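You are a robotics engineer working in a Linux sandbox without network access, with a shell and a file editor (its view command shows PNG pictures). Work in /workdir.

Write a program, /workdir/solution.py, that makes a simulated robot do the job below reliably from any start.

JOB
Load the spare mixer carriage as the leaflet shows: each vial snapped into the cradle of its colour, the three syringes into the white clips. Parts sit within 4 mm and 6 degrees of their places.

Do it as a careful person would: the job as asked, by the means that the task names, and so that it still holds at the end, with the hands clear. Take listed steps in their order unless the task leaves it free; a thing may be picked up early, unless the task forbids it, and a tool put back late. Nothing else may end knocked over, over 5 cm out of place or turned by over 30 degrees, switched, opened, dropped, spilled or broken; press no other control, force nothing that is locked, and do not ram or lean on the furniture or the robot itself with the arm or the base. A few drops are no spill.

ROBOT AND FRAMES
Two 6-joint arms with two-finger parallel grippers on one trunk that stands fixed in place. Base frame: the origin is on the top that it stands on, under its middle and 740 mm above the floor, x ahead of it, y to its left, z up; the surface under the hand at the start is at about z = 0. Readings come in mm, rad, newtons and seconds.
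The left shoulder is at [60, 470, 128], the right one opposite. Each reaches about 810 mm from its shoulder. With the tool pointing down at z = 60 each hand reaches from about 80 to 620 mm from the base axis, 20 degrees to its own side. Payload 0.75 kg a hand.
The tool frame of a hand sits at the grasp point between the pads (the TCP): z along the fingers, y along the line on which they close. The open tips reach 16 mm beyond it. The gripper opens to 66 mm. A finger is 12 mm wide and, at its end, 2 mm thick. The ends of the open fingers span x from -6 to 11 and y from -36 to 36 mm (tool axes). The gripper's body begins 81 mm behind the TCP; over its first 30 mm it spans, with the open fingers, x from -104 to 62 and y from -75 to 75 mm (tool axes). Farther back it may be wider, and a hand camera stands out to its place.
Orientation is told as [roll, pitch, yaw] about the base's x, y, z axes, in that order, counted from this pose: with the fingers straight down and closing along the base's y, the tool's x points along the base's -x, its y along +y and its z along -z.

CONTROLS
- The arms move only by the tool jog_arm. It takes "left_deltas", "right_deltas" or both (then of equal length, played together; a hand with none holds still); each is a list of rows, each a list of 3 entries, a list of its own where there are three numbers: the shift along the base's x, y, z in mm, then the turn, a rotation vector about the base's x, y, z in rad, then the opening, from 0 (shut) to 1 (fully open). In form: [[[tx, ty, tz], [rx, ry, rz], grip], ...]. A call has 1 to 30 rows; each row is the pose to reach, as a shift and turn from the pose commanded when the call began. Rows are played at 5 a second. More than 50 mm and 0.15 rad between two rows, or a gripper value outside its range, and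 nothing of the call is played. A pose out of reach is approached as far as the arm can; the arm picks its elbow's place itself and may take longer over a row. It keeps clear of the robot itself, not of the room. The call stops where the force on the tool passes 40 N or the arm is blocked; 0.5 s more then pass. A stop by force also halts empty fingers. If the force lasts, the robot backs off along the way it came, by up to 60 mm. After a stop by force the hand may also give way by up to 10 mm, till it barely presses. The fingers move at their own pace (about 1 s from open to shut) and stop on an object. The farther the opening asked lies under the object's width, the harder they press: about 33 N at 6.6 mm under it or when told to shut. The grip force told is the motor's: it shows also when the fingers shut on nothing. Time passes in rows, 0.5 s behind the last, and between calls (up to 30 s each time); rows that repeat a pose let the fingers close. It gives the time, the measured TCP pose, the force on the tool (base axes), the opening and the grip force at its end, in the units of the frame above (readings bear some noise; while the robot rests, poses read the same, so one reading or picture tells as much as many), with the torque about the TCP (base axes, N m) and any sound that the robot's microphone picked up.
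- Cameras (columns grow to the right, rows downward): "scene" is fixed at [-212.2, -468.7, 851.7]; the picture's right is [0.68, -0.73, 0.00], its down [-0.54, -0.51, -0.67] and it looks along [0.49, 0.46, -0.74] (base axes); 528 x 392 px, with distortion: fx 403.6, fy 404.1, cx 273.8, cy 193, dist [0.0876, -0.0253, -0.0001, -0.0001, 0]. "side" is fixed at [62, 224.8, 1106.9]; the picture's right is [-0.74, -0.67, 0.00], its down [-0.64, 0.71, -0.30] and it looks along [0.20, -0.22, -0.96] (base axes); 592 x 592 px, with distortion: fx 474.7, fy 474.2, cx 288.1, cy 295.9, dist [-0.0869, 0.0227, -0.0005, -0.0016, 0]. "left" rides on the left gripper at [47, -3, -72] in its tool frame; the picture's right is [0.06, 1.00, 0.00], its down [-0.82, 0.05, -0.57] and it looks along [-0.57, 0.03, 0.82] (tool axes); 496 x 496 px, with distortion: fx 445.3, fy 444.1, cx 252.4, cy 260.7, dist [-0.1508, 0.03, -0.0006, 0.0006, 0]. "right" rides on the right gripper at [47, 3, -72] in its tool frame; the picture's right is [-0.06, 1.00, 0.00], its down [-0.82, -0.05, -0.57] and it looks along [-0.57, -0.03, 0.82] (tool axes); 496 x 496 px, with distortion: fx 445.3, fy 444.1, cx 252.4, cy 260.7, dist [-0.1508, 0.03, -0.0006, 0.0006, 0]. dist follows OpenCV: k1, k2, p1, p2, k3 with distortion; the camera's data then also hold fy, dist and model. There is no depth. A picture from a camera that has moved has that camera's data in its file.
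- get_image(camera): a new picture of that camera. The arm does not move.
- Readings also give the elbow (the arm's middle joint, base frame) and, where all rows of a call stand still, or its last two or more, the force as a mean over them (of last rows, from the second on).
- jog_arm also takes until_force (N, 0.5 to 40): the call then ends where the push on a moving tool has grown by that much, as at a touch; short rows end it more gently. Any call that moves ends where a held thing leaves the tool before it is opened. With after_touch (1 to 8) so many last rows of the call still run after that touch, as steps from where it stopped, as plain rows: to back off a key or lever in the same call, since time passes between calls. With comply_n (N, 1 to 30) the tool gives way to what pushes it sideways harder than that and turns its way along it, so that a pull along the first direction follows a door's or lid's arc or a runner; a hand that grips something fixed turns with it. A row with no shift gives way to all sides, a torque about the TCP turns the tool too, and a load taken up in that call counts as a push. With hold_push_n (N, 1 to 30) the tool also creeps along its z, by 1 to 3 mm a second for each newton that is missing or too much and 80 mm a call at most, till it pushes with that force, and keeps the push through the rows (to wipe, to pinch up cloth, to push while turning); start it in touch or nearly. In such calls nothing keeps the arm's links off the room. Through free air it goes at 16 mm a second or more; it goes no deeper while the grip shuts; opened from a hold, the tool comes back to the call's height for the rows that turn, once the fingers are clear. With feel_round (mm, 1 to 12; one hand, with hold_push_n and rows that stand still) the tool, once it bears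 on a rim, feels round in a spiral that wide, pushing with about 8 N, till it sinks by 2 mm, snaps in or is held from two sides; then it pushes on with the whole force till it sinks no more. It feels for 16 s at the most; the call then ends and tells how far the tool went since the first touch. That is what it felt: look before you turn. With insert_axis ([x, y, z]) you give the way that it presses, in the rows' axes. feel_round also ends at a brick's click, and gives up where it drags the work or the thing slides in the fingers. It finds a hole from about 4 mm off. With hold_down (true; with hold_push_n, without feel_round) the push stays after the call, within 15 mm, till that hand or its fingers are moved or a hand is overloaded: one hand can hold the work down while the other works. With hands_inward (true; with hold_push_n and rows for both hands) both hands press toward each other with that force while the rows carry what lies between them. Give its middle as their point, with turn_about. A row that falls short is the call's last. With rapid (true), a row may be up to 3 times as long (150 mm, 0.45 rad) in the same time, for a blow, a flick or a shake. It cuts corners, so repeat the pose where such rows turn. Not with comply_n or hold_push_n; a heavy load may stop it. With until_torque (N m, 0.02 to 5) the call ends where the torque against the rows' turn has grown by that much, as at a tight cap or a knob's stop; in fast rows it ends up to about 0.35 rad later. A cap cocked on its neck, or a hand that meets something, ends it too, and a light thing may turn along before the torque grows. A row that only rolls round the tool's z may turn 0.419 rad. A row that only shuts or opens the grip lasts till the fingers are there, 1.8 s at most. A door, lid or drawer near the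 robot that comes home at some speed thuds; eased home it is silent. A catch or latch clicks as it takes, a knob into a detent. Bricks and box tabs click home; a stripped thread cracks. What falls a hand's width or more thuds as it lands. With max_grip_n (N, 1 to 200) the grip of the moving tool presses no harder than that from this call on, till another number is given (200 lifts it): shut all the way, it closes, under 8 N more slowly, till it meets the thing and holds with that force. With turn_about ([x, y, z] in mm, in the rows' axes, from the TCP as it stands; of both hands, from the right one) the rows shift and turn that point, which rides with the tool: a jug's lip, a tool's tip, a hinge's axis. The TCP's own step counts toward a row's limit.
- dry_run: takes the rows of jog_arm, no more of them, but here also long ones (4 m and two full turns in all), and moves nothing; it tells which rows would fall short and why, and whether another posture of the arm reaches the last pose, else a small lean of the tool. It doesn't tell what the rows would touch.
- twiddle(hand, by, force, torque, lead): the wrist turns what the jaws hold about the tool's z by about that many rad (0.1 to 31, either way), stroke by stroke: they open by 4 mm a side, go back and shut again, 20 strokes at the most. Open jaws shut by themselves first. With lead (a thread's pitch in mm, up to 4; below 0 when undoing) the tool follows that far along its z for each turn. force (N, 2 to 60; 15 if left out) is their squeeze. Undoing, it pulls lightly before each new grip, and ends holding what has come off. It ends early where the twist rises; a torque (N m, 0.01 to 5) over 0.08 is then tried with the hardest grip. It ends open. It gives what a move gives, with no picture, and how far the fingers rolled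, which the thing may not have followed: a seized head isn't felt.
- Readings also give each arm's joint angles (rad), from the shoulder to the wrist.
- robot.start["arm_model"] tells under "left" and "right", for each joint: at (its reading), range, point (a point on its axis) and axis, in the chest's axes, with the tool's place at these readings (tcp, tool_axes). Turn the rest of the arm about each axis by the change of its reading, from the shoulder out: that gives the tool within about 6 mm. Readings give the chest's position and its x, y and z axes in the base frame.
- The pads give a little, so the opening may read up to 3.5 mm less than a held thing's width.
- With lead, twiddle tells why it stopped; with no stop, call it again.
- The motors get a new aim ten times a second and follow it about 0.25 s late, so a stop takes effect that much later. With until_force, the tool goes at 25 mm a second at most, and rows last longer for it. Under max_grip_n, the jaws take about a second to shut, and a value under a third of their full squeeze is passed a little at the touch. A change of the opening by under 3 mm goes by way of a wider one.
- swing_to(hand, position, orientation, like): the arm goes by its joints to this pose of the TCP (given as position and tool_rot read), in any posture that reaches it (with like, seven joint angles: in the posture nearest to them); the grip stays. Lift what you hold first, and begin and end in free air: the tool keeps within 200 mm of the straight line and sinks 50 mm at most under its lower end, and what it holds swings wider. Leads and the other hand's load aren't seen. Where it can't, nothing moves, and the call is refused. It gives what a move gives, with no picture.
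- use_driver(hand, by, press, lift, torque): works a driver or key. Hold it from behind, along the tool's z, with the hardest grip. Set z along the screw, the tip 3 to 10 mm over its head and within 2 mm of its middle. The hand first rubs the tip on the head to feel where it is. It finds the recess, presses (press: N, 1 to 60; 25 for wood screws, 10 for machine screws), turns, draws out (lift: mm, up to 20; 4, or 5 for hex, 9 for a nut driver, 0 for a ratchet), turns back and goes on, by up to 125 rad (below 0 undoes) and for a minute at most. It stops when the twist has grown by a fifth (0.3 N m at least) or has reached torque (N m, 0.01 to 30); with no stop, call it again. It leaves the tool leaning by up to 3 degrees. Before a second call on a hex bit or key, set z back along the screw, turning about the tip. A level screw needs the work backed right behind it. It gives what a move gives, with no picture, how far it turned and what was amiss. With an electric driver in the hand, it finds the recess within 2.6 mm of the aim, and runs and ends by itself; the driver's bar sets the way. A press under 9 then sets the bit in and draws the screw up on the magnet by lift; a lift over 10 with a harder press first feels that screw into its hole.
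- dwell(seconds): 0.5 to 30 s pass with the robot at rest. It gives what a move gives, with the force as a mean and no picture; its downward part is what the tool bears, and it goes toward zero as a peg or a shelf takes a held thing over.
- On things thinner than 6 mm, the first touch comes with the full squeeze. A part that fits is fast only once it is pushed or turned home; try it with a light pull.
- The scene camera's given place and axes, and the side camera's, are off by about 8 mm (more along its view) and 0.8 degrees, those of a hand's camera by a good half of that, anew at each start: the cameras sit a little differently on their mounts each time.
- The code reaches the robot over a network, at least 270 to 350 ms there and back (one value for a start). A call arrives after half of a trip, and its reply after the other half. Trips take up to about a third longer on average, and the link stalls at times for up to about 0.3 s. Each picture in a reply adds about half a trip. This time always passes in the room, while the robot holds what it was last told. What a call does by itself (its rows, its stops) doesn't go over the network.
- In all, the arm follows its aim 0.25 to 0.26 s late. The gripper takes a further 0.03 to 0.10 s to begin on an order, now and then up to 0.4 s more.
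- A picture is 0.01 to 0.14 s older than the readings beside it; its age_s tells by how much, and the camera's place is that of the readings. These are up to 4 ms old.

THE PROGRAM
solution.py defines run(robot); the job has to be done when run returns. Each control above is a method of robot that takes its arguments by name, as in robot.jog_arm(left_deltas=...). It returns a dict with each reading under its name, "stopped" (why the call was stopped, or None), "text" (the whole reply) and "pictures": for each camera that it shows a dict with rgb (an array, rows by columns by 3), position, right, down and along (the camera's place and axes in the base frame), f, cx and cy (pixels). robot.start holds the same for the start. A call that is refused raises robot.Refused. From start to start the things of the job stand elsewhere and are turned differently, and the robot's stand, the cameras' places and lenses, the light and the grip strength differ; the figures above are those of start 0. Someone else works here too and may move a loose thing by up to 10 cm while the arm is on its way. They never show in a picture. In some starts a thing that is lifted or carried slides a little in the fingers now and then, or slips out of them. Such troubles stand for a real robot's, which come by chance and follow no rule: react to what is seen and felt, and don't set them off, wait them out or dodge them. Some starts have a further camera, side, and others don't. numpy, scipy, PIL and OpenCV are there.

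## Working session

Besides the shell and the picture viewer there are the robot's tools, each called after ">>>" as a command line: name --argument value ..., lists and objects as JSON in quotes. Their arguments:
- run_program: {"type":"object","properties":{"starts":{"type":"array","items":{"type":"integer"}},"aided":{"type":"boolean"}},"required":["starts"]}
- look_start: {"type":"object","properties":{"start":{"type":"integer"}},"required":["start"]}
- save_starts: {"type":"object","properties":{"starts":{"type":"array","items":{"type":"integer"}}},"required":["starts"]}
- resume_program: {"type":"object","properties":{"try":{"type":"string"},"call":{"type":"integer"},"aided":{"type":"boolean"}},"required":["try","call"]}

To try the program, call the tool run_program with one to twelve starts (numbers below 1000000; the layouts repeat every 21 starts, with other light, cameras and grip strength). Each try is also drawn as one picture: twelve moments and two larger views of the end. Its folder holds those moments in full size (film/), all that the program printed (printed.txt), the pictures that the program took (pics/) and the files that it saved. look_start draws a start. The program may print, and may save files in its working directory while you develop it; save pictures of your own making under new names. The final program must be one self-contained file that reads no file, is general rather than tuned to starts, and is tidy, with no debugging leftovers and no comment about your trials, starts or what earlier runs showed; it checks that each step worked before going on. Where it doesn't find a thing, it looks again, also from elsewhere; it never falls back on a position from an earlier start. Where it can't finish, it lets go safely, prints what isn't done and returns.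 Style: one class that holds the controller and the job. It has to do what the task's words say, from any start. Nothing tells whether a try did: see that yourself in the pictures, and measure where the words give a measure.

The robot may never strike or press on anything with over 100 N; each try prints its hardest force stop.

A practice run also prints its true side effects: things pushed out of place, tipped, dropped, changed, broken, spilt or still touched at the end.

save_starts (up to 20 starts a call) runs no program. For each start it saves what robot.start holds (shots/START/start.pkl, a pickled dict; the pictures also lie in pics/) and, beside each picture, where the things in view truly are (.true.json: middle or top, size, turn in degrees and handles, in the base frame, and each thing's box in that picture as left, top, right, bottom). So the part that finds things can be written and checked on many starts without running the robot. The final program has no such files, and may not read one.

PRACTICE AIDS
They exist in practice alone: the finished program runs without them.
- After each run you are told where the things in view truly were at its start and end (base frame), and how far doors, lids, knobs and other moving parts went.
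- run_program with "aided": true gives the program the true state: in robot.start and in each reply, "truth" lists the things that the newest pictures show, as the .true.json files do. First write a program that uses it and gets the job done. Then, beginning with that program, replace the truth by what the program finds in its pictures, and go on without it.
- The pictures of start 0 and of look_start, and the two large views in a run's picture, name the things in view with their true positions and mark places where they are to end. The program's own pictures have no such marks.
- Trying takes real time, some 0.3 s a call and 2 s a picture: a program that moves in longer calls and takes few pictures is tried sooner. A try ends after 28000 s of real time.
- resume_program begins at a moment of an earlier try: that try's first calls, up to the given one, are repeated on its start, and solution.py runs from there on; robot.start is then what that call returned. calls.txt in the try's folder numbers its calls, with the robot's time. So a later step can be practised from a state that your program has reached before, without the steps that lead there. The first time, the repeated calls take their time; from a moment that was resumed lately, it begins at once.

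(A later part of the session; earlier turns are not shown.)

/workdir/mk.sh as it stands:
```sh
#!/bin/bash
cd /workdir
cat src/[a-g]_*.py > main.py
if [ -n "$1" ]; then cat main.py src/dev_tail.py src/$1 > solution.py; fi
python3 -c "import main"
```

>>> run_program --starts '[2,4,11,16,19]'

```text
start 2: the program ran to its end; ended at 855 s after 376 calls; force stops 0; side effects: load vial green was dropped, not set down; load vial red was dropped, not set down; picture: runs/018_start2/film.png
truly, at the start (base frame, mm): green-capped vial middle [190.0, 421.0, 55.0], turned 8.0 degrees; yellow-capped vial middle [210.0, 123.0, 55.0], turned -179.0 degrees; red-capped vial middle [381.0, 385.0, 55.0], turned 43.0 degrees; blue-capped vial middle [415.0, 300.0, 55.0], turned 85.0 degrees; diluent syringe middle [307.0, -269.0, 9.0], turned -93.0 degrees; diluent syringe middle [432.0, -360.0, 9.0], turned -93.0 degrees; diluent syringe middle [258.0, -420.0, 9.0], turned -103.0 degrees; yellow cradle left clip middle [366.0, 133.0, 82.0], turned to -0.0 degrees (shut 0.0, open 14.0); green cradle right clip middle [366.0, 156.0, 82.0], turned to -0.0 degrees (shut 0.0, open 14.0); yellow cradle right clip middle [366.0, 79.0, 82.0], turned to -0.0 degrees (shut 0.0, open 14.0); green cradle left clip middle [366.0, 210.0, 82.0], turned to -0.0 degrees (shut 0.0, open 14.0); red cradle left clip middle [366.0, 56.0, 82.0], turned to -0.0 degrees (shut 0.0, open 14.0); red cradle right clip middle [366.0, 2.0, 82.0], turned to -0.0 degrees (shut 0.0, open 14.0); blue cradle left clip middle [366.0, -21.0, 82.0], turned to -0.0 degrees (shut 0.0, open 14.0); blue cradle right clip middle [366.0, -75.0, 82.0], turned to -0.0 degrees (shut 0.0, open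 14.0); carriage third clip right jaw middle [303.0, -224.0, 68.0], turned to -0.0 degrees (shut 0.0, open 14.0)
truly, at the end (base frame, mm): green-capped vial middle [327.0, 183.0, 74.0], turned -90.0 degrees; yellow-capped vial middle [326.0, 106.0, 75.0], turned 90.0 degrees; red-capped vial middle [327.0, 29.0, 75.0], turned -90.0 degrees; blue-capped vial middle [325.0, -48.0, 74.0], turned 90.0 degrees; diluent syringe middle [335.0, -214.0, 71.0], turned 90.0 degrees; diluent syringe middle [334.0, -114.0, 71.0], turned -90.0 degrees; diluent syringe middle [334.0, -164.0, 71.0], turned -90.0 degrees; carriage third clip right jaw middle [303.0, -224.0, 68.0], turned to -0.0 degrees (shut 0.0, open 14.0); green cradle left clip middle [366.0, 210.0, 82.0], turned to -0.0 degrees (shut 0.0, open 14.0)
truly, parts that move: yellow cradle left clip turns from 0 (shut) to 14 (open) degrees: -0 at the start, -0 to 6.2 on the way, -0 at the end; green cradle right clip turns from 0 (shut) to 14 (open) degrees: -0 at the start, -0 to 3.8 on the way, -0 at the end; yellow cradle right clip turns from 0 (shut) to 14 (open) degrees: -0 at the start, -0 to 5 on the way, -0 at the end; green cradle left clip turns from 0 (shut) to 14 (open) degrees: -0 at the start, -0 to 5.1 on the way, -0 at the end; red cradle left clip turns from 0 (shut) to 14 (open) degrees: -0 at the start, -0 to 5 on the way, -0 at the end; red cradle right clip turns from 0 (shut) to 14 (open) degrees: -0 at the start, -0 to 4.4 on the way, -0 at the end; blue cradle left clip turns from 0 (shut) to 14 (open) degrees: -0 at the start, -0 to 6.5 on the way, -0 at the end; blue cradle right clip turns from 0 (shut) to 14 (open) degrees: -0 at the start, -0 to 5.9 on the way, -0 at the end
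Trouble: injected drop
Trouble: injected drop
Trouble: injected drop
The carriage is loaded.

start 4: the program ran to its end; ended at 975 s after 431 calls; force stops 0; side effects: none; picture: runs/018_start4/film.png
truly, at the start (base frame, mm): green-capped vial middle [509.0, 300.0, 55.0], turned 53.0 degrees; yellow-capped vial middle [489.0, -117.0, 55.0], turned -96.0 degrees; red-capped vial middle [258.0, 251.0, 55.0], turned 160.0 degrees; blue-capped vial middle [387.0, 397.0, 55.0], turned -105.0 degrees; diluent syringe middle [273.0, -268.0, 9.0], turned -92.0 degrees; diluent syringe middle [357.0, -381.0, 9.0], turned -94.0 degrees; diluent syringe middle [371.0, -484.0, 9.0], turned -91.0 degrees; carriage second clip right jaw middle [353.0, -224.0, 68.0], turned to -0.0 degrees (shut 0.0, open 14.0); carriage second clip left jaw middle [353.0, -204.0, 68.0], turned to -0.0 degrees (shut 0.0, open 14.0); carriage third clip left jaw middle [353.0, -254.0, 68.0], turned to -0.0 degrees (shut 0.0, open 14.0); carriage third clip right jaw middle [353.0, -274.0, 68.0], turned to -0.0 degrees (shut 0.0, open 14.0); carriage first clip right jaw middle [353.0, -174.0, 68.0], turned to -0.0 degrees (shut 0.0, open 14.0); carriage first clip left jaw middle [353.0, -154.0, 68.0], turned to -0.0 degrees (shut 0.0, open 14.0); blue cradle right clip middle [416.0, -125.0, 82.0], turned to -0.0 degrees (shut 0.0, open 14.0); yellow cradle left clip middle [416.0, 83.0, 82.0], turned to -0.0 degrees (shut 0.0, open 14.0); blue cradle left clip middle [416.0, -71.0, 82.0], turned to -0.0 degrees (shut 0.0, open 14.0)
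truly, at the end (base frame, mm): green-capped vial middle [377.0, 133.0, 75.0], turned -90.0 degrees; yellow-capped vial middle [377.0, 56.0, 75.0], turned -90.0 degrees; red-capped vial middle [377.0, -21.0, 74.0], turned -90.0 degrees; blue-capped vial middle [377.0, -98.0, 74.0], turned 90.0 degrees; diluent syringe middle [385.0, -214.0, 71.0], turned -90.0 degrees; diluent syringe middle [386.0, -164.0, 71.0], turned -90.0 degrees; diluent syringe middle [384.0, -264.0, 71.0], turned 90.0 degrees; carriage third clip right jaw middle [353.0, -274.0, 68.0], turned to -0.0 degrees (shut 0.0, open 14.0); carriage third clip left jaw middle [353.0, -254.0, 68.0], turned to -0.0 degrees (shut 0.0, open 14.0); carriage second clip right jaw middle [353.0, -224.0, 68.0], turned to -0.0 degrees (shut 0.0, open 14.0); carriage second clip left jaw middle [353.0, -204.0, 68.0], turned to -0.0 degrees (shut 0.0, open 14.0)
truly, parts that move: carriage second clip right jaw turns from 0 (shut) to 14 (open) degrees: -0 at the start, -0 to 0.8 on the way, -0 at the end; carriage second clip left jaw turns from 0 (shut) to 14 (open) degrees: -0 at the start, -0 to 1.5 on the way, -0 at the end; carriage third clip left jaw turns from 0 (shut) to 14 (open) degrees: -0 at the start, -0 to 3.3 on the way, -0 at the end; carriage third clip right jaw turns from 0 (shut) to 14 (open) degrees: -0 at the start, -0 to 0.8 on the way, -0 at the end; carriage first clip right jaw turns from 0 (shut) to 14 (open) degrees: -0 at the start, -0 to -0 on the way, -0 at the end; carriage first clip left jaw turns from 0 (shut) to 14 (open) degrees: -0 at the start, -0 to 2.9 on the way, -0 at the end; blue cradle right clip turns from 0 (shut) to 14 (open) degrees: -0 at the start, -0 to 4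 on the way, -0 at the end; yellow cradle left clip turns from 0 (shut) to 14 (open) degrees: -0 at the start, -0 to 6.6 on the way, -0 at the end
Trouble: injected drop
Trouble: injected drop
Trouble: injected drop
The carriage is loaded.

start 11: the program ran to its end; ended at 993 s after 418 calls; force stops 0; side effects: none; picture: runs/018_start11/film.png
truly, at the start (base frame, mm): green-capped vial middle [242.0, 335.0, 55.0], turned -110.0 degrees; yellow-capped vial middle [507.0, 197.0, 55.0], turned -96.0 degrees; red-capped vial middle [495.0, 75.0, 55.0], turned 23.0 degrees; blue-capped vial middle [278.0, -44.0, 55.0], turned 129.0 degrees; diluent syringe middle [348.0, -263.0, 9.0], turned -79.0 degrees; diluent syringe middle [331.0, -348.0, 9.0], turned -104.0 degrees; diluent syringe middle [374.0, -464.0, 9.0], turned -83.0 degrees; yellow cradle right clip middle [416.0, 79.0, 82.0], turned to -0.0 degrees (shut 0.0, open 14.0); red cradle left clip middle [416.0, 56.0, 82.0], turned to -0.0 degrees (shut 0.0, open 14.0); yellow cradle left clip middle [416.0, 133.0, 82.0], turned to -0.0 degrees (shut 0.0, open 14.0); carriage second clip right jaw middle [353.0, -174.0, 68.0], turned to -0.0 degrees (shut 0.0, open 14.0); carriage second clip left jaw middle [353.0, -154.0, 68.0], turned to -0.0 degrees (shut 0.0, open 14.0); carriage third clip left jaw middle [353.0, -204.0, 68.0], turned to -0.0 degrees (shut 0.0, open 14.0); green cradle right clip middle [416.0, 156.0, 82.0], turned to -0.0 degrees (shut 0.0, open 14.0); carriage first clip right jaw middle [353.0, -124.0, 68.0], turned to -0.0 degrees (shut 0.0, open 14.0); carriage third clip right jaw middle [353.0, -224.0, 68.0], turned to -0.0 degrees (shut 0.0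, open 14.0)
truly, at the end (base frame, mm): green-capped vial middle [376.0, 183.0, 75.0], turned 90.0 degrees; yellow-capped vial middle [377.0, 106.0, 74.0], turned 90.0 degrees; red-capped vial middle [376.0, 29.0, 74.0], turned -90.0 degrees; blue-capped vial middle [377.0, -48.0, 74.0], turned 90.0 degrees; diluent syringe middle [384.0, -214.0, 71.0], turned -90.0 degrees; diluent syringe middle [384.0, -114.0, 71.0], turned -90.0 degrees; diluent syringe middle [384.0, -164.0, 71.0], turned -90.0 degrees; carriage third clip left jaw middle [353.0, -204.0, 68.0], turned to -0.0 degrees (shut 0.0, open 14.0); green cradle left clip middle [416.0, 210.0, 82.0], turned to -0.0 degrees (shut 0.0, open 14.0)
truly, parts that move: yellow cradle right clip turns from 0 (shut) to 14 (open) degrees: -0 at the start, -0 to 3 on the way, -0 at the end; red cradle left clip turns from 0 (shut) to 14 (open) degrees: -0 at the start, -0 to 4.3 on the way, -0 at the end; yellow cradle left clip turns from 0 (shut) to 14 (open) degrees: -0 at the start, -0 to 5.5 on the way, -0 at the end; carriage second clip right jaw turns from 0 (shut) to 14 (open) degrees: -0 at the start, -0 to 1 on the way, -0 at the end; carriage second clip left jaw turns from 0 (shut) to 14 (open) degrees: -0 at the start, -0 to -0 on the way, -0 at the end; carriage third clip left jaw turns from 0 (shut) to 14 (open) degrees: -0 at the start, -0 to -0 on the way, -0 at the end; green cradle right clip turns from 0 (shut) to 14 (open) degrees: -0 at the start, -0 to 8.3 on the way, -0 at the end; carriage first clip right jaw turns from 0 (shut) to 14 (open) degrees: -0 at the start, -0 to 1.5 on the way, -0 at the end
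Trouble: injected drop
Trouble: injected drop
Trouble: injected drop
The carriage is loaded.

start 16: the program ran to its end; ended at 1570 s after 669 calls; force stops 0; side effects: load vial blue broken; spilled 41 ml or g; something was spilt; picture: runs/018_start16/film.png
truly, at the start (base frame, mm): green-capped vial middle [494.0, 186.0, 55.0], turned -143.0 degrees; yellow-capped vial middle [205.0, -1.0, 55.0], turned -99.0 degrees; red-capped vial middle [292.0, 225.0, 55.0], turned -141.0 degrees; blue-capped vial middle [212.0, 101.0, 55.0], turned 116.0 degrees; diluent syringe middle [209.0, -368.0, 9.0], turned -110.0 degrees; diluent syringe middle [433.0, -444.0, 9.0], turned -113.0 degrees; diluent syringe middle [254.0, -472.0, 9.0], turned -95.0 degrees; yellow cradle left clip middle [366.0, 33.0, 82.0], turned to -0.0 degrees (shut 0.0, open 14.0); green cradle right clip middle [366.0, 56.0, 82.0], turned to -0.0 degrees (shut 0.0, open 14.0); yellow cradle right clip middle [366.0, -21.0, 82.0], turned to -0.0 degrees (shut 0.0, open 14.0); red cradle left clip middle [366.0, -44.0, 82.0], turned to -0.0 degrees (shut 0.0, open 14.0); green cradle left clip middle [366.0, 110.0, 82.0], turned to -0.0 degrees (shut 0.0, open 14.0); carriage second clip left jaw middle [303.0, -254.0, 68.0], turned to -0.0 degrees (shut 0.0, open 14.0); carriage second clip right jaw middle [303.0, -274.0, 68.0], turned to -0.0 degrees (shut 0.0, open 14.0); carriage first clip right jaw middle [303.0, -224.0, 68.0], turned to -0.0 degrees (shut 0.0, open 14.0); carriage third clip left jaw middle [303.0, -304.0, 68.0], turned to -0.0 degrees (shut 0.0, open 14.0)
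truly, at the end (base frame, mm): green-capped vial middle [323.0, 83.0, 75.0], turned 90.0 degrees; yellow-capped vial middle [325.0, 6.0, 74.0], turned -90.0 degrees; red-capped vial middle [327.0, -71.0, 74.0], turned 90.0 degrees; blue-capped vial middle [5994.0, -6843.0, -60740.0], turned 82.0 degrees; diluent syringe middle [209.0, -368.0, 9.0], turned -110.0 degrees; diluent syringe middle [433.0, -444.0, 9.0], turned -113.0 degrees; diluent syringe middle [254.0, -472.0, 9.0], turned -95.0 degrees; carriage third clip right jaw middle [303.0, -324.0, 68.0], turned to -0.0 degrees (shut 0.0, open 14.0); carriage third clip left jaw middle [303.0, -304.0, 68.0], turned to -0.0 degrees (shut 0.0, open 14.0); carriage second clip right jaw middle [303.0, -274.0, 68.0], turned to -0.0 degrees (shut 0.0, open 14.0); carriage second clip left jaw middle [303.0, -254.0, 68.0], turned to -0.0 degrees (shut 0.0, open 14.0); carriage first clip right jaw middle [303.0, -224.0, 68.0], turned to -0.0 degrees (shut 0.0, open 14.0); carriage first clip left jaw middle [303.0, -204.0, 68.0], turned to -0.0 degrees (shut 0.0, open 14.0)
truly, parts that move: yellow cradle left clip turns from 0 (shut) to 14 (open) degrees: -0 at the start, -0 to 5 on the way, -0 at the end; green cradle right clip turns from 0 (shut) to 14 (open) degrees: -0 at the start, -0 to 8.3 on the way, -0 at the end; yellow cradle right clip turns from 0 (shut) to 14 (open) degrees: -0 at the start, -0 to 7.4 on the way, -0 at the end; red cradle left clip turns from 0 (shut) to 14 (open) degrees: -0 at the start, -0 to 5.9 on the way, -0 at the end; green cradle left clip turns from 0 (shut) to 14 (open) degrees: -0 at the start, -0 to 3 on the way, -0 at the end; carriage second clip left jaw turns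 from 0 (shut) to 14 (open) degrees: -0 at the start, -0 to -0 on the way, -0 at the end; carriage second clip right jaw turns from 0 (shut) to 14 (open) degrees: -0 at the start, -0 to -0 on the way, -0 at the end; carriage first clip right jaw turns from 0 (shut) to 14 (open) degrees: -0 at the start, -0 to -0 on the way, -0 at the end
Trouble: injected drop
Trouble: injected drop
Trouble: the blue vial was not found
Trouble: the blue vial was not found
Trouble: the blue vial was not found
Trouble: the blue vial was not found
Trouble: the blue vial was not found
Trouble: the blue vial was not found
Trouble: the blue vial could not be loaded
Not done, not in place: blue vial, syringe, syringe, syringe.

start 19: the program ran to its end; ended at 2255 s after 923 calls; force stops 0; side effects: load vial blue was dropped, not set down; load vial red was dropped, not set down; picture: runs/018_start19/film.png
truly, at the start (base frame, mm): green-capped vial middle [175.0, 224.0, 55.0], turned 98.0 degrees; yellow-capped vial middle [106.0, 1.0, 55.0], turned 148.0 degrees; red-capped vial middle [371.0, 348.0, 55.0], turned -17.0 degrees; blue-capped vial middle [217.0, 489.0, 55.0], turned -142.0 degrees; diluent syringe middle [215.0, -274.0, 9.0], turned -85.0 degrees; diluent syringe middle [383.0, -363.0, 9.0], turned -87.0 degrees; diluent syringe middle [256.0, -466.0, 9.0], turned -73.0 degrees; yellow cradle right clip middle [316.0, 79.0, 82.0], turned to -0.0 degrees (shut 0.0, open 14.0); red cradle left clip middle [316.0, 56.0, 82.0], turned to -0.0 degrees (shut 0.0, open 14.0); yellow cradle left clip middle [316.0, 133.0, 82.0], turned to -0.0 degrees (shut 0.0, open 14.0); red cradle right clip middle [316.0, 2.0, 82.0], turned to -0.0 degrees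 (shut 0.0, open 14.0); green cradle right clip middle [316.0, 156.0, 82.0], turned to -0.0 degrees (shut 0.0, open 14.0); blue cradle left clip middle [316.0, -21.0, 82.0], turned to -0.0 degrees (shut 0.0, open 14.0); green cradle left clip middle [316.0, 210.0, 82.0], turned to -0.0 degrees (shut 0.0, open 14.0); blue cradle right clip middle [316.0, -75.0, 82.0], turned to -0.0 degrees (shut 0.0, open 14.0); leaflet middle [581.0, -93.0, 133.0], turned -85.0 degrees
truly, at the end (base frame, mm): green-capped vial middle [275.0, 183.0, 75.0], turned -90.0 degrees; yellow-capped vial middle [277.0, 106.0, 74.0], turned 90.0 degrees; red-capped vial middle [276.0, 29.0, 74.0], turned -90.0 degrees; blue-capped vial middle [277.0, -48.0, 74.0], turned -90.0 degrees; diluent syringe middle [284.0, -164.0, 71.0], turned -90.0 degrees; diluent syringe middle [259.0, -350.0, 9.0], turned -87.0 degrees; diluent syringe middle [286.0, -114.0, 71.0], turned -90.0 degrees; green cradle left clip middle [316.0, 210.0, 82.0], turned to -0.0 degrees (shut 0.0, open 14.0)
truly, parts that move: yellow cradle right clip turns from 0 (shut) to 14 (open) degrees: -0 at the start, -0 to 2.6 on the way, -0 at the end; red cradle left clip turns from 0 (shut) to 14 (open) degrees: -0 at the start, -0 to 4.8 on the way, -0 at the end; yellow cradle left clip turns from 0 (shut) to 14 (open) degrees: -0 at the start, -0 to 4.6 on the way, -0 at the end; red cradle right clip turns from 0 (shut) to 14 (open) degrees: -0 at the start, -0 to 3.7 on the way, -0 at the end; green cradle right clip turns from 0 (shut) to 14 (open) degrees: -0 at the start, -0 to 5.3 on the way, -0 at the end; blue cradle left clip turns from 0 (shut) to 14 (open) degrees: -0 at the start, -0 to 6.8 on the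 way, -0 at the end; green cradle left clip turns from 0 (shut) to 14 (open) degrees: -0 at the start, -0 to 4 on the way, -0 at the end; blue cradle right clip turns from 0 (shut) to 14 (open) degrees: -0 at the start, -0 to 5.7 on the way, -0 at the end
Trouble: injected drop
Trouble: injected drop
Trouble: injected drop
Trouble: the right arm does not reach that far
Trouble: the right arm does not reach that far
Trouble: the right arm does not reach that far
Trouble: no way to get hold of the syringe
Trouble: the syringe could not be loaded
Not done, not in place: syringe.
```

```bash
cd /workdir; ./mk.sh; cp main.py solution.py; wc -l main.py; cat ev.sh; ./ev.sh 018_start19 160 | tail -80
```

```text
1696 main.py
grep -hE "^(PICK|Trouble|SEARCH|FOUND|Not|Trace)|EXAMINE|DRAWN|SLID|False|FORCE|TEXT|at call" runs/$1/log.txt | tr -s ' ' | cut -c1-${2:-130}
Trouble: injected drop
SEARCH blue vial
 EXAMINE [231. 472. 59.] True sh 0.47 pt 0.57 su 432
FOUND blue vial [231. 471. 53.] [-0. 0. 1.] roll -0.0
PICK blue vial [231. 471. 55.] left seat 0 35 open 66.0 score -5 -7 call 221 shot 73
PICK syringe [ 382. -359. 8.] right seat 28 0 open 40.0 score -2 -3 call 259 shot 81
 TEXT heard: thud
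TEXT DROP syringe [ 388. -241. 166.] [-1. -0.04 0. ]
 at call 271 shot 83 [array([ 357., -242., 175.])]
Trouble: injected drop
SEARCH syringe
 EXAMINE [ 440. -426. 9.] True sh 0.52 pt 0.53 su 623
FOUND syringe [ 444. -356. 13.] [-0.04 -0.99 -0.09] roll 0.86
PICK syringe [ 255. -463. 8.] right seat 28 0 open 40.0 score -9 -10 call 286 shot 89
PICK syringe [ 213. -270. 8.] right [ 325. -380.] 66 0 open 40.0 score -3 -20 call 318 shot 97
PICK syringe [ 301. -379. 8.] right seat 28 0 open 40.0 score -0 -1 call 341 shot 102
PICK syringe [ 466. -357. 6.] right [ 445. -460.] 20 0 open 40.0 score -2 -61 call 372 shot 109
 hold True sh 0.39 pt 0.39 su 90 [ 3.8 -6.2 -4.6 1.3 0.6 -1.7] SLID seat 287.1
PICK syringe [ 418. -458. 7.] right [ 405. -340.] 28 0 open 40.0 score -9 -171 call 392 shot 114
PICK syringe [ 379. -340. 6.] right [ 405. -340.] -25 0 open 40.0 score -1 -169 call 413 shot 119
PICK syringe [ 381. -341. 7.] right [ 405. -340.] 45 0 open 40.0 score -0 -162 call 435 shot 124
PICK syringe [ 381. -339. 6.] right [ 405. -340.] 45 0 open 40.0 score -0 -163 call 455 shot 129
PICK syringe [ 377. -338. 6.] right [ 405. -340.] -25 0 open 40.0 score -1 -169 call 475 shot 134
 hold True sh 0.42 pt 0.31 su 86 [-0.1 0.5 0. 0.5 0.3 -4.4] SLID seat 160.9
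 hold True sh 0.41 pt 0.36 su 85 [-0.4 1.1 -0.6 0.4 0. 13.3] SLID seat 167.2
 at call 488 shot 138 [array([ 427., -340., 36.])]
Trouble: the right arm does not reach that far
 hold True sh 0.43 pt 0.31 su 90 [ 0. -0.3 0.1 0.1 -0.1 6.2] SLID seat 167.3
PICK syringe [ 298. -335. 4.] right [ 405. -340.] 94 20 open 40.0 score -12 -184 call 504 shot 142
 hold False sh 0.27 pt 0.23 su 74 [ 0. 0. 0. -0. 0. 0.] seat 163.9
PICK syringe [ 376. -342. 6.] right [ 405. -340.] -25 0 open 40.0 score -1 -169 call 524 shot 147
 hold True sh 0.42 pt 0.31 su 88 [-0.1 -0.2 0.6 0.4 -0.1 4.4] SLID seat 159.9
 hold False sh 0.37 pt 0.23 su 85 [ 0. 0. 0. 0. -0. -0.] seat 168.3
PICK syringe [ 377. -342. 6.] right [ 405. -340.] -25 0 open 40.0 score -1 -169 call 546 shot 152
 at call 552 shot 154 [array([ 423., -342., 48.])]
Trouble: the right arm does not reach that far
PICK syringe [ 377. -342. 6.] right [ 405. -340.] 45 20 open 40.0 score -4 -172 call 558 shot 155
 hold True sh 0.51 pt 0.80 su 75 [ 1.3 -4.5 -0.3 -1.5 -0.6 -0.3] SLID seat 161.0
PICK syringe [ 378. -342. 6.] right [ 365. -380.] 66 0 open 40.0 score -0 -164 call 578 shot 160
PICK syringe [ 335. -381. 6.] right [ 245. -340.] 45 -25 open 40.0 score -5 -170 call 599 shot 165
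PICK syringe [ 227. -337. 7.] right [ 325. -380.] 45 0 open 40.0 score -2 -165 call 621 shot 170
PICK syringe [ 298. -380. 7.] right [ 325. -380.] 28 0 open 40.0 score -0 -162 call 642 shot 175
 hold True sh 0.37 pt 0.59 su 92 [ 0.3 -0.5 -0.8 -0.4 -0.3 -5.8] SLID seat 170.5
PICK syringe [ 299. -382. 8.] right [ 325. -380.] 28 0 open 40.0 score -0 -162 call 664 shot 180
 hold True sh 0.47 pt 0.49 su 101 [ 1.2 -6.5 21. 6.9 0.8 6.8] SLID seat 167.9
 at call 676 shot 183 [array([ 295., -379., 75.])]
Trouble: the right arm does not reach that far
 at call 692 shot 187 [array([ 199., -376., 163.])]
Trouble: no way to get hold of the syringe
PICK syringe [ 283. -344. 5.] right [ 285. -340.] -25 0 open 40.0 score -0 -167 call 694 shot 188
 hold False sh 0.40 pt 0.24 su 87 [ 0. 0. 0. -0. 0. -0.] seat 131.4
 hold False sh 0.37 pt 0.23 su 82 [ 0. 0. 0. -0. 0. -0.] seat 138.2
PICK syringe [ 258. -343. 6.] right [ 285. -340.] -25 0 open 40.0 score -0 -167 call 717 shot 193
 FORCE 725 [-6.3, -4.0, 18.0]
 hold True sh 0.39 pt 0.32 su 87 [-0.2 0.4 1.6 0.9 -0.3 5.3] SLID seat 132.1
 hold False sh 0.35 pt 0.21 su 88 [ 0. 0. 0. 0. -0. 0.] seat 139.1
PICK syringe [ 259. -341. 6.] right [ 285. -340.] -25 0 open 40.0 score -0 -167 call 740 shot 198
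 hold True sh 0.41 pt 0.38 su 87 [-0. 1. 1.5 0.7 0.2 5.3] SLID seat 132.4
 hold True sh 0.41 pt 0.36 su 89 [ 0. 0. -0.1 0.2 -0.2 5. ] SLID seat 138.0
PICK syringe [ 261. -341. 5.] right [ 285. -340.] -25 0 open 40.0 score -0 -168 call 763 shot 203
 hold True sh 0.41 pt 0.38 su 90 [-0. -0.3 -0.7 1.8 -0.1 5.6] SLID seat 130.4
PICK syringe [ 258. -341. 6.] right [ 285. -340.] -25 0 open 40.0 score -0 -168 call 787 shot 208
 hold False sh 0.36 pt 0.22 su 83 [ 0. 0. 0. -0. -0. 0.] seat 132.8
 hold False sh 0.40 pt 0.25 su 92 [ 0. 0. 0. -0. -0. 0.] seat 138.4
PICK syringe [ 259. -342. 6.] right [ 285. -340.] -25 0 open 40.0 score -0 -168 call 810 shot 213
 hold False sh 0.39 pt 0.24 su 92 [ 0. 0. 0. 0. -0. -0.] seat 137.7
PICK syringe [ 260. -342. 6.] right [ 285. -340.] -25 0 open 40.0 score -0 -167 call 833 shot 218
 hold True sh 0.40 pt 0.35 su 85 [0.1 0.3 1.5 0.5 0.3 5.2] SLID seat 132.3
PICK syringe [ 259. -341. 6.] right [ 285. -340.] -25 0 open 40.0 score -0 -168 call 856 shot 223
 hold False sh 0.38 pt 0.23 su 91 [ 0. 0. 0. 0. 0. -0.] seat 130.8
 hold False sh 0.38 pt 0.24 su 90 [ 0. 0. 0. 0. 0. -0.] seat 137.8
PICK syringe [ 258. -343. 6.] right [ 285. -340.] -25 0 open 40.0 score -0 -167 call 879 shot 228
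 hold False sh 0.38 pt 0.23 su 89 [ 0. 0. 0. -0. -0. 0.] seat 131.0
 hold False sh 0.38 pt 0.24 su 87 [ 0. 0. 0. -0. -0. 0.] seat 138.6
PICK syringe [ 259. -343. 5.] right [ 285. -340.] -25 0 open 40.0 score -0 -167 call 902 shot 233
 hold False sh 0.36 pt 0.22 su 84 [ 0. 0. 0. 0. 0. -0.] seat 131.2
 hold False sh 0.37 pt 0.23 su 87 [ 0. 0. 0. 0. 0. -0.] seat 138.0
 at call 921 shot 237 [array([ 308., -340., 95.])]
Trouble: the syringe could not be loaded
Not done, not in place: syringe.
```

```bash
cd /workdir; cat src/f_job.py
```

```text
    # ------------------------------------------------------------ keeping track of the parts

    def seat_error(self, part, seat):
        """How far a part is from a seat: its distance or its turn, whichever is more, with 6 degrees as 4 mm."""
        off = inv(seat) @ part.pose
        roll = np.arcsin(min(abs(off[0, 1]), 1)) * (part.shape is SYRINGE)
        return max(length(off[:3, 3]), np.hypot(np.arccos(min(off[2, 2], 1)), roll) / DEG * 2 / 3)

    def in_seat(self, part):
        return part.pose is not None and any(self.seat_error(part, self.carriage @ T) < SEATED for T in part.seats)

    def seat_for(self, part):
        """The free seat that the part is nearly in, or else the first free one."""
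        others = [other for other in self.parts if other is not part and self.in_seat(other)]
        free = [seat for seat in self.carriage @ np.array(part.seats)
                if all(self.seat_error(other, seat) > 10 for other in others)]
        return min(free, key=lambda seat: min(self.seat_error(part, seat), 20))

    def loose(self, colour=None):
        return [part for part in self.parts if colour in (None, part.colour) and not self.in_seat(part)]

    def on_carriage(self, part, pose):
        balls = placed(inv(self.carriage) @ pose, part.shape.balls)
        return distance_to(block(frame(), (-96, -423, 50), (20, 51, 160)), balls[:, :3]).min() < 0

    def behind_clips(self, part):
        """Whether the part lies near where the plungers of seated syringes stick out."""
        balls = placed(inv(self.carriage) @ part.pose, part.shape.balls)
        return distance_to(block(frame(), (20, CLIP_Y[-1], 0), (42, CLIP_Y[0], 80)), balls[:, :3]).min() < 40

    def resight(self, view, part, shift, share=.25):
        """Measure a part again near where it is thought to be."""
        if part.pose[2, 2] > .9:
            cov = spread((shift, shift, 2.5), (.7, .7, .01))
        else:
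            tilt = 3 if self.on_carriage(part, part.pose) else 1
            cov = spread((2.5, shift, shift), (2, tilt, 3 * part.shape.roll_freedom))
        radius = np.clip(2.5 * shift / pixel_size(view, middle_of(part)), 6, 90)
        fit = locate_closely(view, part.pose, cov, part.edges, radius)
        if convincing(fit, share):
            part.pose = fit.pose
        return convincing(fit, share)

    @staticmethod
    def in_full_view(view, part):
        return part.pose is not None and in_sight(view, placed(part.pose, part.shape.balls)[:, :3])[1].all()

    @staticmethod
    def lose(part):
        part.pose, part.last_seen = None, middle_of(part)

    def review(self, due):
        """Look at these parts again, and search for those that are not where they were."""
        while due:
            part, *due = due
            view = part.pose is not None and self.look_at(middle_of(part), 250)
            if view and self.resight(view, part, 5):
                due = [other for other in due if not (self.in_full_view(view, other) and self.resight(view, other, 5))]
            else:
                self.search(part)
        for part in self.loose():
            if part.pose is not None:
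                part.pose = levelled(part, part.pose)

    def neighbours(self, points, radius, without):
        """The loose parts that are near these points, or may be."""
        def near(part):
            if part.pose is None:
                return not part.vain_searches
            return any(length(point - middle_of(part)) < radius for point in points)

        return [part for part in self.loose() if not among(part, without) and near(part)]

    def search(self, part):
        """Look over the table, outward from where the part was last seen, and examine all that resembles it."""
        if part.pose is not None:
            self.lose(part)
        if part.vain_searches == len(SEARCH_LOOKS):
            raise RuntimeError(f"the {part.name} was not found")
        grid = (*part.last_seen[:2], 30) + 150.0 * np.array(list(product(range(-6, 7), range(-11, 12), [0])))
        grid = grid[(np.abs(grid[:, :2] - (360, 0)) < (420, 780)).all(1)]
        views, examined, target = [], [], part.last_seen
        while len(grid):
            nearest = (length(grid - part.last_seen) + .6 * length(grid - target)).argmin()
            target, grid = grid[nearest], np.delete(grid, nearest, 0)
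            view = self.look_at(target, *SEARCH_LOOKS[part.vain_searches])
            if not view:
                continue
            views = views[-11:] + [view]
            leads = [(mark_of(part, fit.pose), [fit.pose])
                     for fit in spot_parts(view, part) if self.vacant(part, fit.pose)]
            leads += [(point, []) for point in mark_points(views, part) if self.unexplained(part, point)]
            for point, hints in leads:
                if all(length(point - old) > 20 for old in examined):
                    examined.append(point)
                    if self.examine(part, point, hints):
                        return
        part.vain_searches += 1

    def examine(self, part, point, hints):
        """Look from three sides at what may be the part, with its mark at this point. Tells whether it is."""
        target = middle_of(part, hints[0]) if hints else point
        views = list(filter(None, (self.look_at(target, 240, aside * DEG) for aside in (75, 0, -75))))
        fit = fit_anyhow(views, part, point, hints)
        if not convincing(fit) or not self.vacant(part, fit.pose):
            return False
        part.pose, part.vain_searches = fit.pose, 0
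        return True

    def inspect(self, part):
        """Measure from close above how a part lies in its seat."""
        seat = self.seat_for(part)
        for arm in sorted(self.arms, key=self.parked):
            ways = list(filter(None, self.handling(arm, part, seat, part.shape.grasps)))
            if ways:
                self.go(arm, ways[0].above)
                self.grip(arm, FULL_GAP)
                if self.resight(self.view(self.snap(arm)), part, 3, share=.42):
                    return
        if not self.examine(part, mark_of(part, part.pose), [part.pose]):
            self.search(part)

    # ------------------------------------------------------------ planning

    def surroundings(self, part, pose):
        """The solids that the hand has to come very near for a part at this pose, and the others."""
        if not self.on_carriage(part, pose):
            return [TABLE], self.solids([part])
        y = (inv(self.carriage) @ pose)[1, 3]
        seated = [other for other in self.parts if other is not part and self.in_seat(other)]
        near = [block(self.carriage, box[:3], box[3:]) for box in CARRIAGE.boxes if box[1] - 130 < y < box[4] + 130]
        near += [rod(other.pose, *piece) for other in seated for piece in other.shape.rods]
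        return near, self.solids([part] + seated, ())

    @staticmethod
    def grasp_turns(shape, upright, aboard):
        """Rows of (turn about the part's axis, turn about the tool's axis, cost) by which a grasp may be varied."""
        if shape is SYRINGE:
            return np.array([(0, a * DEG, abs(a) / 2) for a in ((0,) if aboard else (0, -4, 4, -8, 8, -13, 13))])
        if upright:
            return np.array([(a * DEG, 0, 0) for a in range(0, 360, 10)])
        return np.array([(a * DEG, 0, abs(a) * .6) for a in (0, -8, 8, -16, 16, -28, 28)])

    @staticmethod
    def strain(q):
        """The cost of ways whose postures come near a straight or twisted wrist, or a straight elbow."""
        return (12 * np.maximum(.7 - q[..., 4].min(0), 0) + 10 * np.maximum(.8 - q[..., 2].min(0), 0)
                + .7 * np.abs(q[0, :, 3]) + 25 * np.maximum(np.abs(q[0, :, 5]) - 2.8, 0))

    def handling(self, arm, part, pose, grasps):
        """For each grasp, the best way to have the hand round the part at this pose and to get there, or None."""
        shape, upright, aboard = part.shape, pose[2, 2] > .9, self.on_carriage(part, pose)
        turns = self.grasp_turns(shape, upright, aboard)
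        tools = pose @ spin(Z, turns[:, 0]) @ np.array([g.pose for g in grasps])[:, None] @ spin(Z, turns[:, 1])
        near, solids = self.surroundings(part, pose)
        approaches = [(0, (0, shape.release))] if aboard else product((2, 0), enumerate(shape.openings))
        best = [None] * len(grasps)
        for back, (narrower, opening) in approaches:
            away = unit((0, 0, 1) - back * tools[..., :3, 2]) * (55 if aboard else 70 if back or not upright else 90)
            stations = np.array([tools, frame(away / 2) @ tools, frame(away) @ tools, raised(tools, 55)])
            q = self.joints(arm, stations, spare=.03)
            which, how = np.nonzero(np.isfinite(q[..., 0]).all(0) & (np.abs(q - q[0]).max((0, 3)) < 1))
            if len(which):
                play = np.min([self.room(arm, q[0, which, how], near, gap) for gap in (opening, 2 * shape.radius)], 0)
                which, how = which[play > .5], how[play > .5]
            if not len(which):
                continue
            q = q[:, which, how]
            room = self.room(arm, q.reshape(-1, 6), solids, opening).reshape(4, -1).min(0)
            score = np.interp(room, (0, 5, 12, 20, 40), (-60, -20, -8, -3, 0))
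            score -= turns[how, 2] + 3 * narrower ** 2 + (not back) + self.strain(q)
            score -= sum(8 * (np.abs(q[0] - failed).max(1) < .3) for failed in part.failed)
            for i in np.flatnonzero(room > 1):
                g, t = which[i], how[i]
                if best[g] is None or score[i] > best[g].score:
                    best[g] = Bag(score=score[i], tool=inv(pose) @ tools[g, t], away=away[g, t], opening=opening,
                                  pose=pose @ spin(Z, turns[t, 0]), posture=q[0, i], above=q[2, i])
        return best

    def takes(self, arm, part, pose, grasps):
        """The ways to take a part, as moves that still lack a place to put it."""
        return [Bag(arm=arm, part=part, grasp=g, take=take, score=take.score - g.cost)
                for g, take in zip(grasps, self.handling(arm, part, pose, grasps)) if take]

    def with_put(self, moves, pose, seating):
        """The best of one arm's moves for putting the part at this pose."""
        puts = moves and self.handling(moves[0].arm, moves[0].part, pose, [move.grasp for move in moves])
        return self.best(Bag(**{**vars(move), "score": move.score + put.score}, put=put, seating=seating)
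                         for move, put in zip(moves, puts) if put)

    @staticmethod
    def best(moves):
        return max(moves, key=lambda move: move.score, default=Bag(score=-np.inf))

    def direct(self, part, pose):
        """The best move that takes the part from this pose straight to its seat."""
        return self.best(self.with_put(self.takes(arm, part, pose, part.shape.grasps), self.seat_for(part), True)
                         for arm in self.arms)

    def to_table(self, part, choices, at_rest, best):
        """The move to a free spot from where the part is best taken to its seat, if it beats the best move so far."""
        free = np.min([distance_to(solid, SPOTS) for solid in self.solids([part])], 0)
        travel = length(SPOTS - part.pose[:3, 3]) + length(SPOTS - self.seat_for(part)[:3, 3])
        order = np.argsort(travel - 6 * free.clip(max=120))
        for spot, moves in product(SPOTS[order][free[order] > 82][:50], choices):
            if self.best(moves).score - DETOUR_COST > best.score + 8:
                pose = frame(spot * (1, 1, 0)) @ at_rest
                move = self.with_put(moves, pose, False)
                if move.score - DETOUR_COST > best.score + 6:
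                    move.score += max(self.direct(part, pose).score, -150) - DETOUR_COST
                    best = move if move.score > best.score + 1 else best
        return best

    def detour(self, part, best):
        """The move that sets the part down at a handier spot, if it beats the best move so far."""
        shape, twist = part.shape, inv(along(part.pose[:3, 3], part.pose[:3, 2])) @ part.pose
        grasps = [Bag(**{**vars(g), "pose": inv(twist) @ g.pose}) for g in shape.grasps + shape.rough_grasps]
        choices = [sorted(self.takes(arm, part, part.pose, grasps), key=lambda move: -move.score)[:6]
                   for arm in self.arms]
        return self.to_table(part, choices, resting(shape, part.pose[2, 2] > .9, twist), best)

    def plan_for(self, parts):
        best = self.best(self.direct(part, part.pose) for part in parts)
        for part in parts:
            if best.score < -DETOUR_COST - 8:
                best = self.detour(part, best)
        return best

    def plan(self, parts):
        """The next move for these like parts: one to its seat or to a handier spot, or a neighbour out of the way."""
        parts = ([part for part in parts if self.on_carriage(part, part.pose)]
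                 or [part for part in parts if self.behind_clips(part)] or parts)
        best = self.plan_for(parts)
        for other in self.neighbours([middle_of(part) for part in parts], 160, parts):
            move = self.detour(other, best) if best.score < CRAMPED else best
            if move is not best:
                pose, other.pose = other.pose, move.put.pose
                move.score, other.pose = min(move.score, self.plan_for(parts).score) - 8, pose
                best = self.best([best, move])
        if best.score == -np.inf:
            raise RuntimeError(f"no way to get hold of the {parts[0].name}")
        return best

    # ------------------------------------------------------------ handling

    def measure_hold(self, arm):
        """See how the part sits between the fingers, where it may have slid. Tells whether it was made out."""
        part, tool = arm.held, self.tool(arm)
        if arm.gap < 3:
            raise RuntimeError(f"the {part.name} has left the hand")
        view, cov = self.view(self.snap(arm)), spread((3, .7, 5), (1, 4, 4 * part.shape.roll_freedom))
        fit = locate_closely(view, tool @ arm.hold, cov, part.edges, 40)
        for swing, share in ((24, max(.35, .85 * arm.hold_share)), (88, .35)):
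            if not convincing(fit, share):
                guesses = [tool @ hold for hold in slid_holds(part.shape, arm.hold, arm.gap, swing)]
                guesses = sorted(guesses, key=lambda T: edge_score(view, part, T, 10))[-12:]
                slid = filter(None, (refine([view], T, part.edges, T, cov, (18, 12, 8, 5, 4, 3, 2)) for T in guesses))
                slid = best_fit(other for other in slid if between_pads(inv(tool) @ other.pose))
                if slid and (not convincing(fit) or slid.support > 1.07 * fit.support):
                    fit = slid
        if convincing(fit):
            arm.hold, arm.hold_share = inv(tool) @ fit.pose, fit.share
        part.pose = tool @ arm.hold
        return convincing(fit)

    def pick(self, move):
        """Close in on a part, measuring it on the way, and grip it."""
        arm, part, take = move.arm, move.part, move.take
        planned = part.pose
        self.grip(arm, take.opening)
        part.failed.append(take.posture)
        self.go(arm, take.above)
        arm.way = take
        for share in (.45, 0):
            if not self.resight(self.view(self.snap(arm)), part, 4) or apart(part.pose, planned) > 13:
                raise RuntimeError(f"the {part.name} is not where it was")
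            self.slide(arm, frame(share * take.away) @ part.pose @ take.tool, within=2 if share else 3, free=share > 0)
        if apart(self.tool(arm), part.pose @ take.tool) > 7:
            raise RuntimeError(f"the hand does not get round the {part.name}")
        self.grip(arm, 0.0)
        if abs(arm.gap + 1 - 2 * np.interp(move.grasp.z, *part.shape.profile)) > 4.5:
            raise RuntimeError(f"the fingers did not shut on the {part.name}")
        arm.held, arm.hold, arm.hold_share = part, inv(move.grasp.pose), np.inf
        part.failed.pop()
        if not self.on_carriage(part, part.pose):
            self.draw_out(arm)

    def draw_out(self, arm):
        """If the held part reaches under the carriage or its load, slide it out along the table."""
        tool, part = raised(self.tool(arm), 1), arm.held
        balls = placed(tool, np.r_[placed(arm.hold, part.shape.balls), hand_balls(arm.gap)])
        shifts = directions(10, [0])[:, None] * np.arange(0, 150, 5)[:, None]

        def room(solids, height):
            centres = balls[:, :3] + (0, 0, height) + shifts[:, :, None]
            return np.array([(distance_to(solid, centres) - balls[:, 3]).min(2) for solid in solids])

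        overhead = [block(self.carriage, CARRIAGE.hull[0][:3], CARRIAGE.hull[0][3:])]
        overhead += [rod(other.pose, *other.shape.rods[0]) for other in self.parts if self.in_seat(other)]
        lifting = np.min([room(overhead, height) for height in (0, 25, 50)], (0, 1))
        if lifting[0, 0] < 5:
            sliding = room(self.solids([part]), 0)
            reached = np.isfinite(self.joints(arm, frame(shifts) @ tool)[..., 0])
            passable = (reached & (sliding > np.minimum(sliding[..., :1], 7) - 2).all(0)).cumprod(1)
            ways = shifts[passable * lifting > np.clip((passable * lifting).max() - 1, 0, 10)]
            if not len(ways):
                raise RuntimeError(f"the {part.name} cannot be drawn out from under the carriage")
            way = ways[(length(ways) + length(np.cross(ways, part.pose[:3, 2]))).argmin()]
            self.slide(arm, frame(way) @ tool, pace=6, free=False)

    def press(self, arm, goal, force):
        """Go to the goal, push there with this force, and ease off."""
        self.slide(arm, goal, pace=5, free=False)
        q = self.joints(arm, goal)
        torque = load_torques(arm.side, q, force, gravity=0.0) * np.r_[np.linspace(.2, 1, 5), 1, 1][:, None]
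        trend = np.clip(torque[-1] / .4, -1, 1)
        self.jog(arm, links(arm.side, self.command_for(arm, q, trend) + SOFTNESS * torque)[2])
        self.jog(arm, links(arm.side, self.command_for(arm, arm.q[None]))[2])

    def carry(self, arm, pose, way):
        """Lift the held part clear and bring it above this pose."""
        if arm.way:
            self.slide(arm, raised(self.tool(arm), max(2, arm.way.pose[2, 3] + 50 - (self.tool(arm) @ arm.hold)[2, 3])))
        arm.way = None
        self.go(arm, self.joints(arm, raised(pose, 50) @ inv(arm.hold)))
        arm.way = way

    def check_hold(self, arm, seat):
        """Measure the hold, and make sure that the hand can take the part into the seat with it."""
        part = arm.held
        if not self.measure_hold(arm):
            raise RuntimeError(f"the {part.name} cannot be made out in the hand")
        q = self.joints(arm, np.array([raised(seat, height) for height in (4, 40)]) @ inv(arm.hold))
        near, others = self.surroundings(part, seat)
        if not all(self.room(arm, q, near + others, gap).min() > -1 for gap in (arm.gap, part.shape.release)):
            raise RuntimeError(f"the {part.name} has slid too far in the fingers")

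    def lower_in(self, arm, way):
        """Take the held part down through its clips. A vial goes in short of the rear wall, lest it catch on that."""
        over, touching, *deeper = [raised(way.pose, height) @ frame((0, 0, short))
                                   for short, height in arm.held.shape.way_in]
        self.carry(arm, deeper[-1], way)
        self.check_hold(arm, way.pose)
        for _ in range(3):
            hold = arm.hold
            self.slide(arm, over @ inv(hold), within=1.3)
            self.check_hold(arm, way.pose)
            if apart(hold, arm.hold) < 2:
                break
        self.slide(arm, touching @ inv(arm.hold), pace=4, within=2.2, free=False)
        for pose in deeper[:-1]:
            self.slide(arm, pose @ inv(arm.hold), pace=4, free=False)
        self.press(arm, deeper[-1] @ inv(arm.hold), (0, 0, -8))

    def seat(self, move):
        """Snap the held part into its clips, push it home and let go."""
        arm, part, seat = move.arm, move.part, move.put.pose
        for _ in range(4):
            if self.seat_error(part, seat) >= NEARLY_SEATED:
                self.lower_in(arm, move.put)
            self.measure_hold(arm)
            if self.seat_error(part, seat) < NEARLY_SEATED:
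                self.press(arm, seat @ frame((0, 0, -part.shape.beyond)) @ inv(arm.hold), part.shape.push)
                return self.release(arm, move.put)
        raise RuntimeError(f"the {part.name} does not go in")

    def set_down(self, move):
        arm, pose = move.arm, move.put.pose
        self.carry(arm, pose, move.put)
        self.measure_hold(arm)
        self.slide(arm, raised(pose, 12) @ inv(arm.hold), pace=8, free=False)
        self.measure_hold(arm)
        self.press(arm, pose @ inv(arm.hold), (0, 0, -5))
        self.release(arm, move.put)

    def release(self, arm, way):
        self.grip(arm, way.opening)
        arm.held.pose, arm.held = self.tool(arm) @ arm.hold, None
        self.withdraw(arm, way)

    def withdraw(self, arm, way):
        path = self.line_to(arm, self.tool(arm), frame(way.away * .6) @ self.tool(arm))
        if (self.tool(arm, way.above) - self.tool(arm))[:3, 3] @ unit(way.away) < .7 * length(way.away):
            path = path[:0]
        arm.way = None
        self.follow(arm, np.vstack([path[np.isfinite(path[:, 0])], way.above]), pace=12)

    def recover(self, arm):
        """Get the hand clear after a mishap, and put what it still holds on the table."""
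        self.jog(arm, [arm.aim] * 6)
        part = arm.held
        if part:
            part.pose = self.tool(arm) @ arm.hold
        if part and arm.gap > 3:
            self.measure_hold(arm)
            moves = [Bag(arm=arm, part=part, grasp=Bag(pose=inv(arm.hold)), score=0.0)]
            twist = spin(Z, -np.arctan2(arm.hold[2, 1], arm.hold[2, 0]))
            for height, upright in product((0, 4, 10), (part.shape is VIAL, False)):
                move = self.to_table(part, [moves], raised(resting(part.shape, upright, twist), height), self.best([]))
                if move.score > -np.inf:
                    return self.set_down(move)
            raise RuntimeError(f"there is no place to put the {part.name} down")
        if part:
            self.lose(part)
            arm.held = None
        if arm.way:
            self.grip(arm, arm.way.opening)
            self.withdraw(arm, arm.way)

    # ------------------------------------------------------------ the whole job

    def advance(self, colour):
        """Look at the parts of this colour and at what stands round them, and make the next move."""
        def found():
            return [part for part in self.loose(colour) if part.pose is not None]

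        due = [part for part in self.loose(colour) if not part.vain_searches] or self.loose(colour)[:1]
        self.review(due)
        near = self.neighbours([middle_of(part) for part in found()], 300, due)
        self.review(near)
        if not found():
            return
        move = self.plan(found())
        unchecked = [] if move.seating else self.neighbours([move.put.pose[:3, 3]], 300, due + near)
        if unchecked:
            self.review(unchecked)
            move = self.plan(found())
        self.pick(move)
        if move.seating:
            self.seat(move)
            self.inspect(move.part)
        else:
            self.set_down(move)

    def attempt(self, action, *arguments):
        """Do an action, and tell whether it went through."""
        try:
            action(*arguments)
            return True
        except self.troubles as trouble:
            print(f"Trouble: {trouble}")
            return False

    def clear_hands(self):
        return all(any(self.attempt(self.recover, arm) for _ in range(3)) for arm in self.arms if arm.held or arm.way)

    def load(self, colour):
        for _ in range(ATTEMPTS * len(self.loose(colour))):
            if not self.attempt(self.advance, colour) and not self.clear_hands():
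                break
            if not self.loose(colour):
                return
        raise RuntimeError(f"the {self.loose(colour)[0].name} could not be loaded")

    def load_all(self):
        """Load the parts in the leaflet's order, then check them all and put right what has shifted."""
        self.survey()
        for _ in range(3):
            for colour in (*COLOURS, "purple"):
                if self.loose(colour):
                    self.load(colour)
            for part in sorted(self.parts, key=lambda part: part.pose[1, 3]):
                self.inspect(part)
            if not self.loose():
                break

    def work(self):
        self.attempt(self.load_all)
        self.clear_hands()
        for arm in self.arms:
            self.attempt(self.park, arm)
        left = [part.name for part in self.loose()]
        print(f"Not done, not in place: {', '.join(left)}." if left else "The carriage is loaded.")


def run(robot):
    Loader(robot).work()
```

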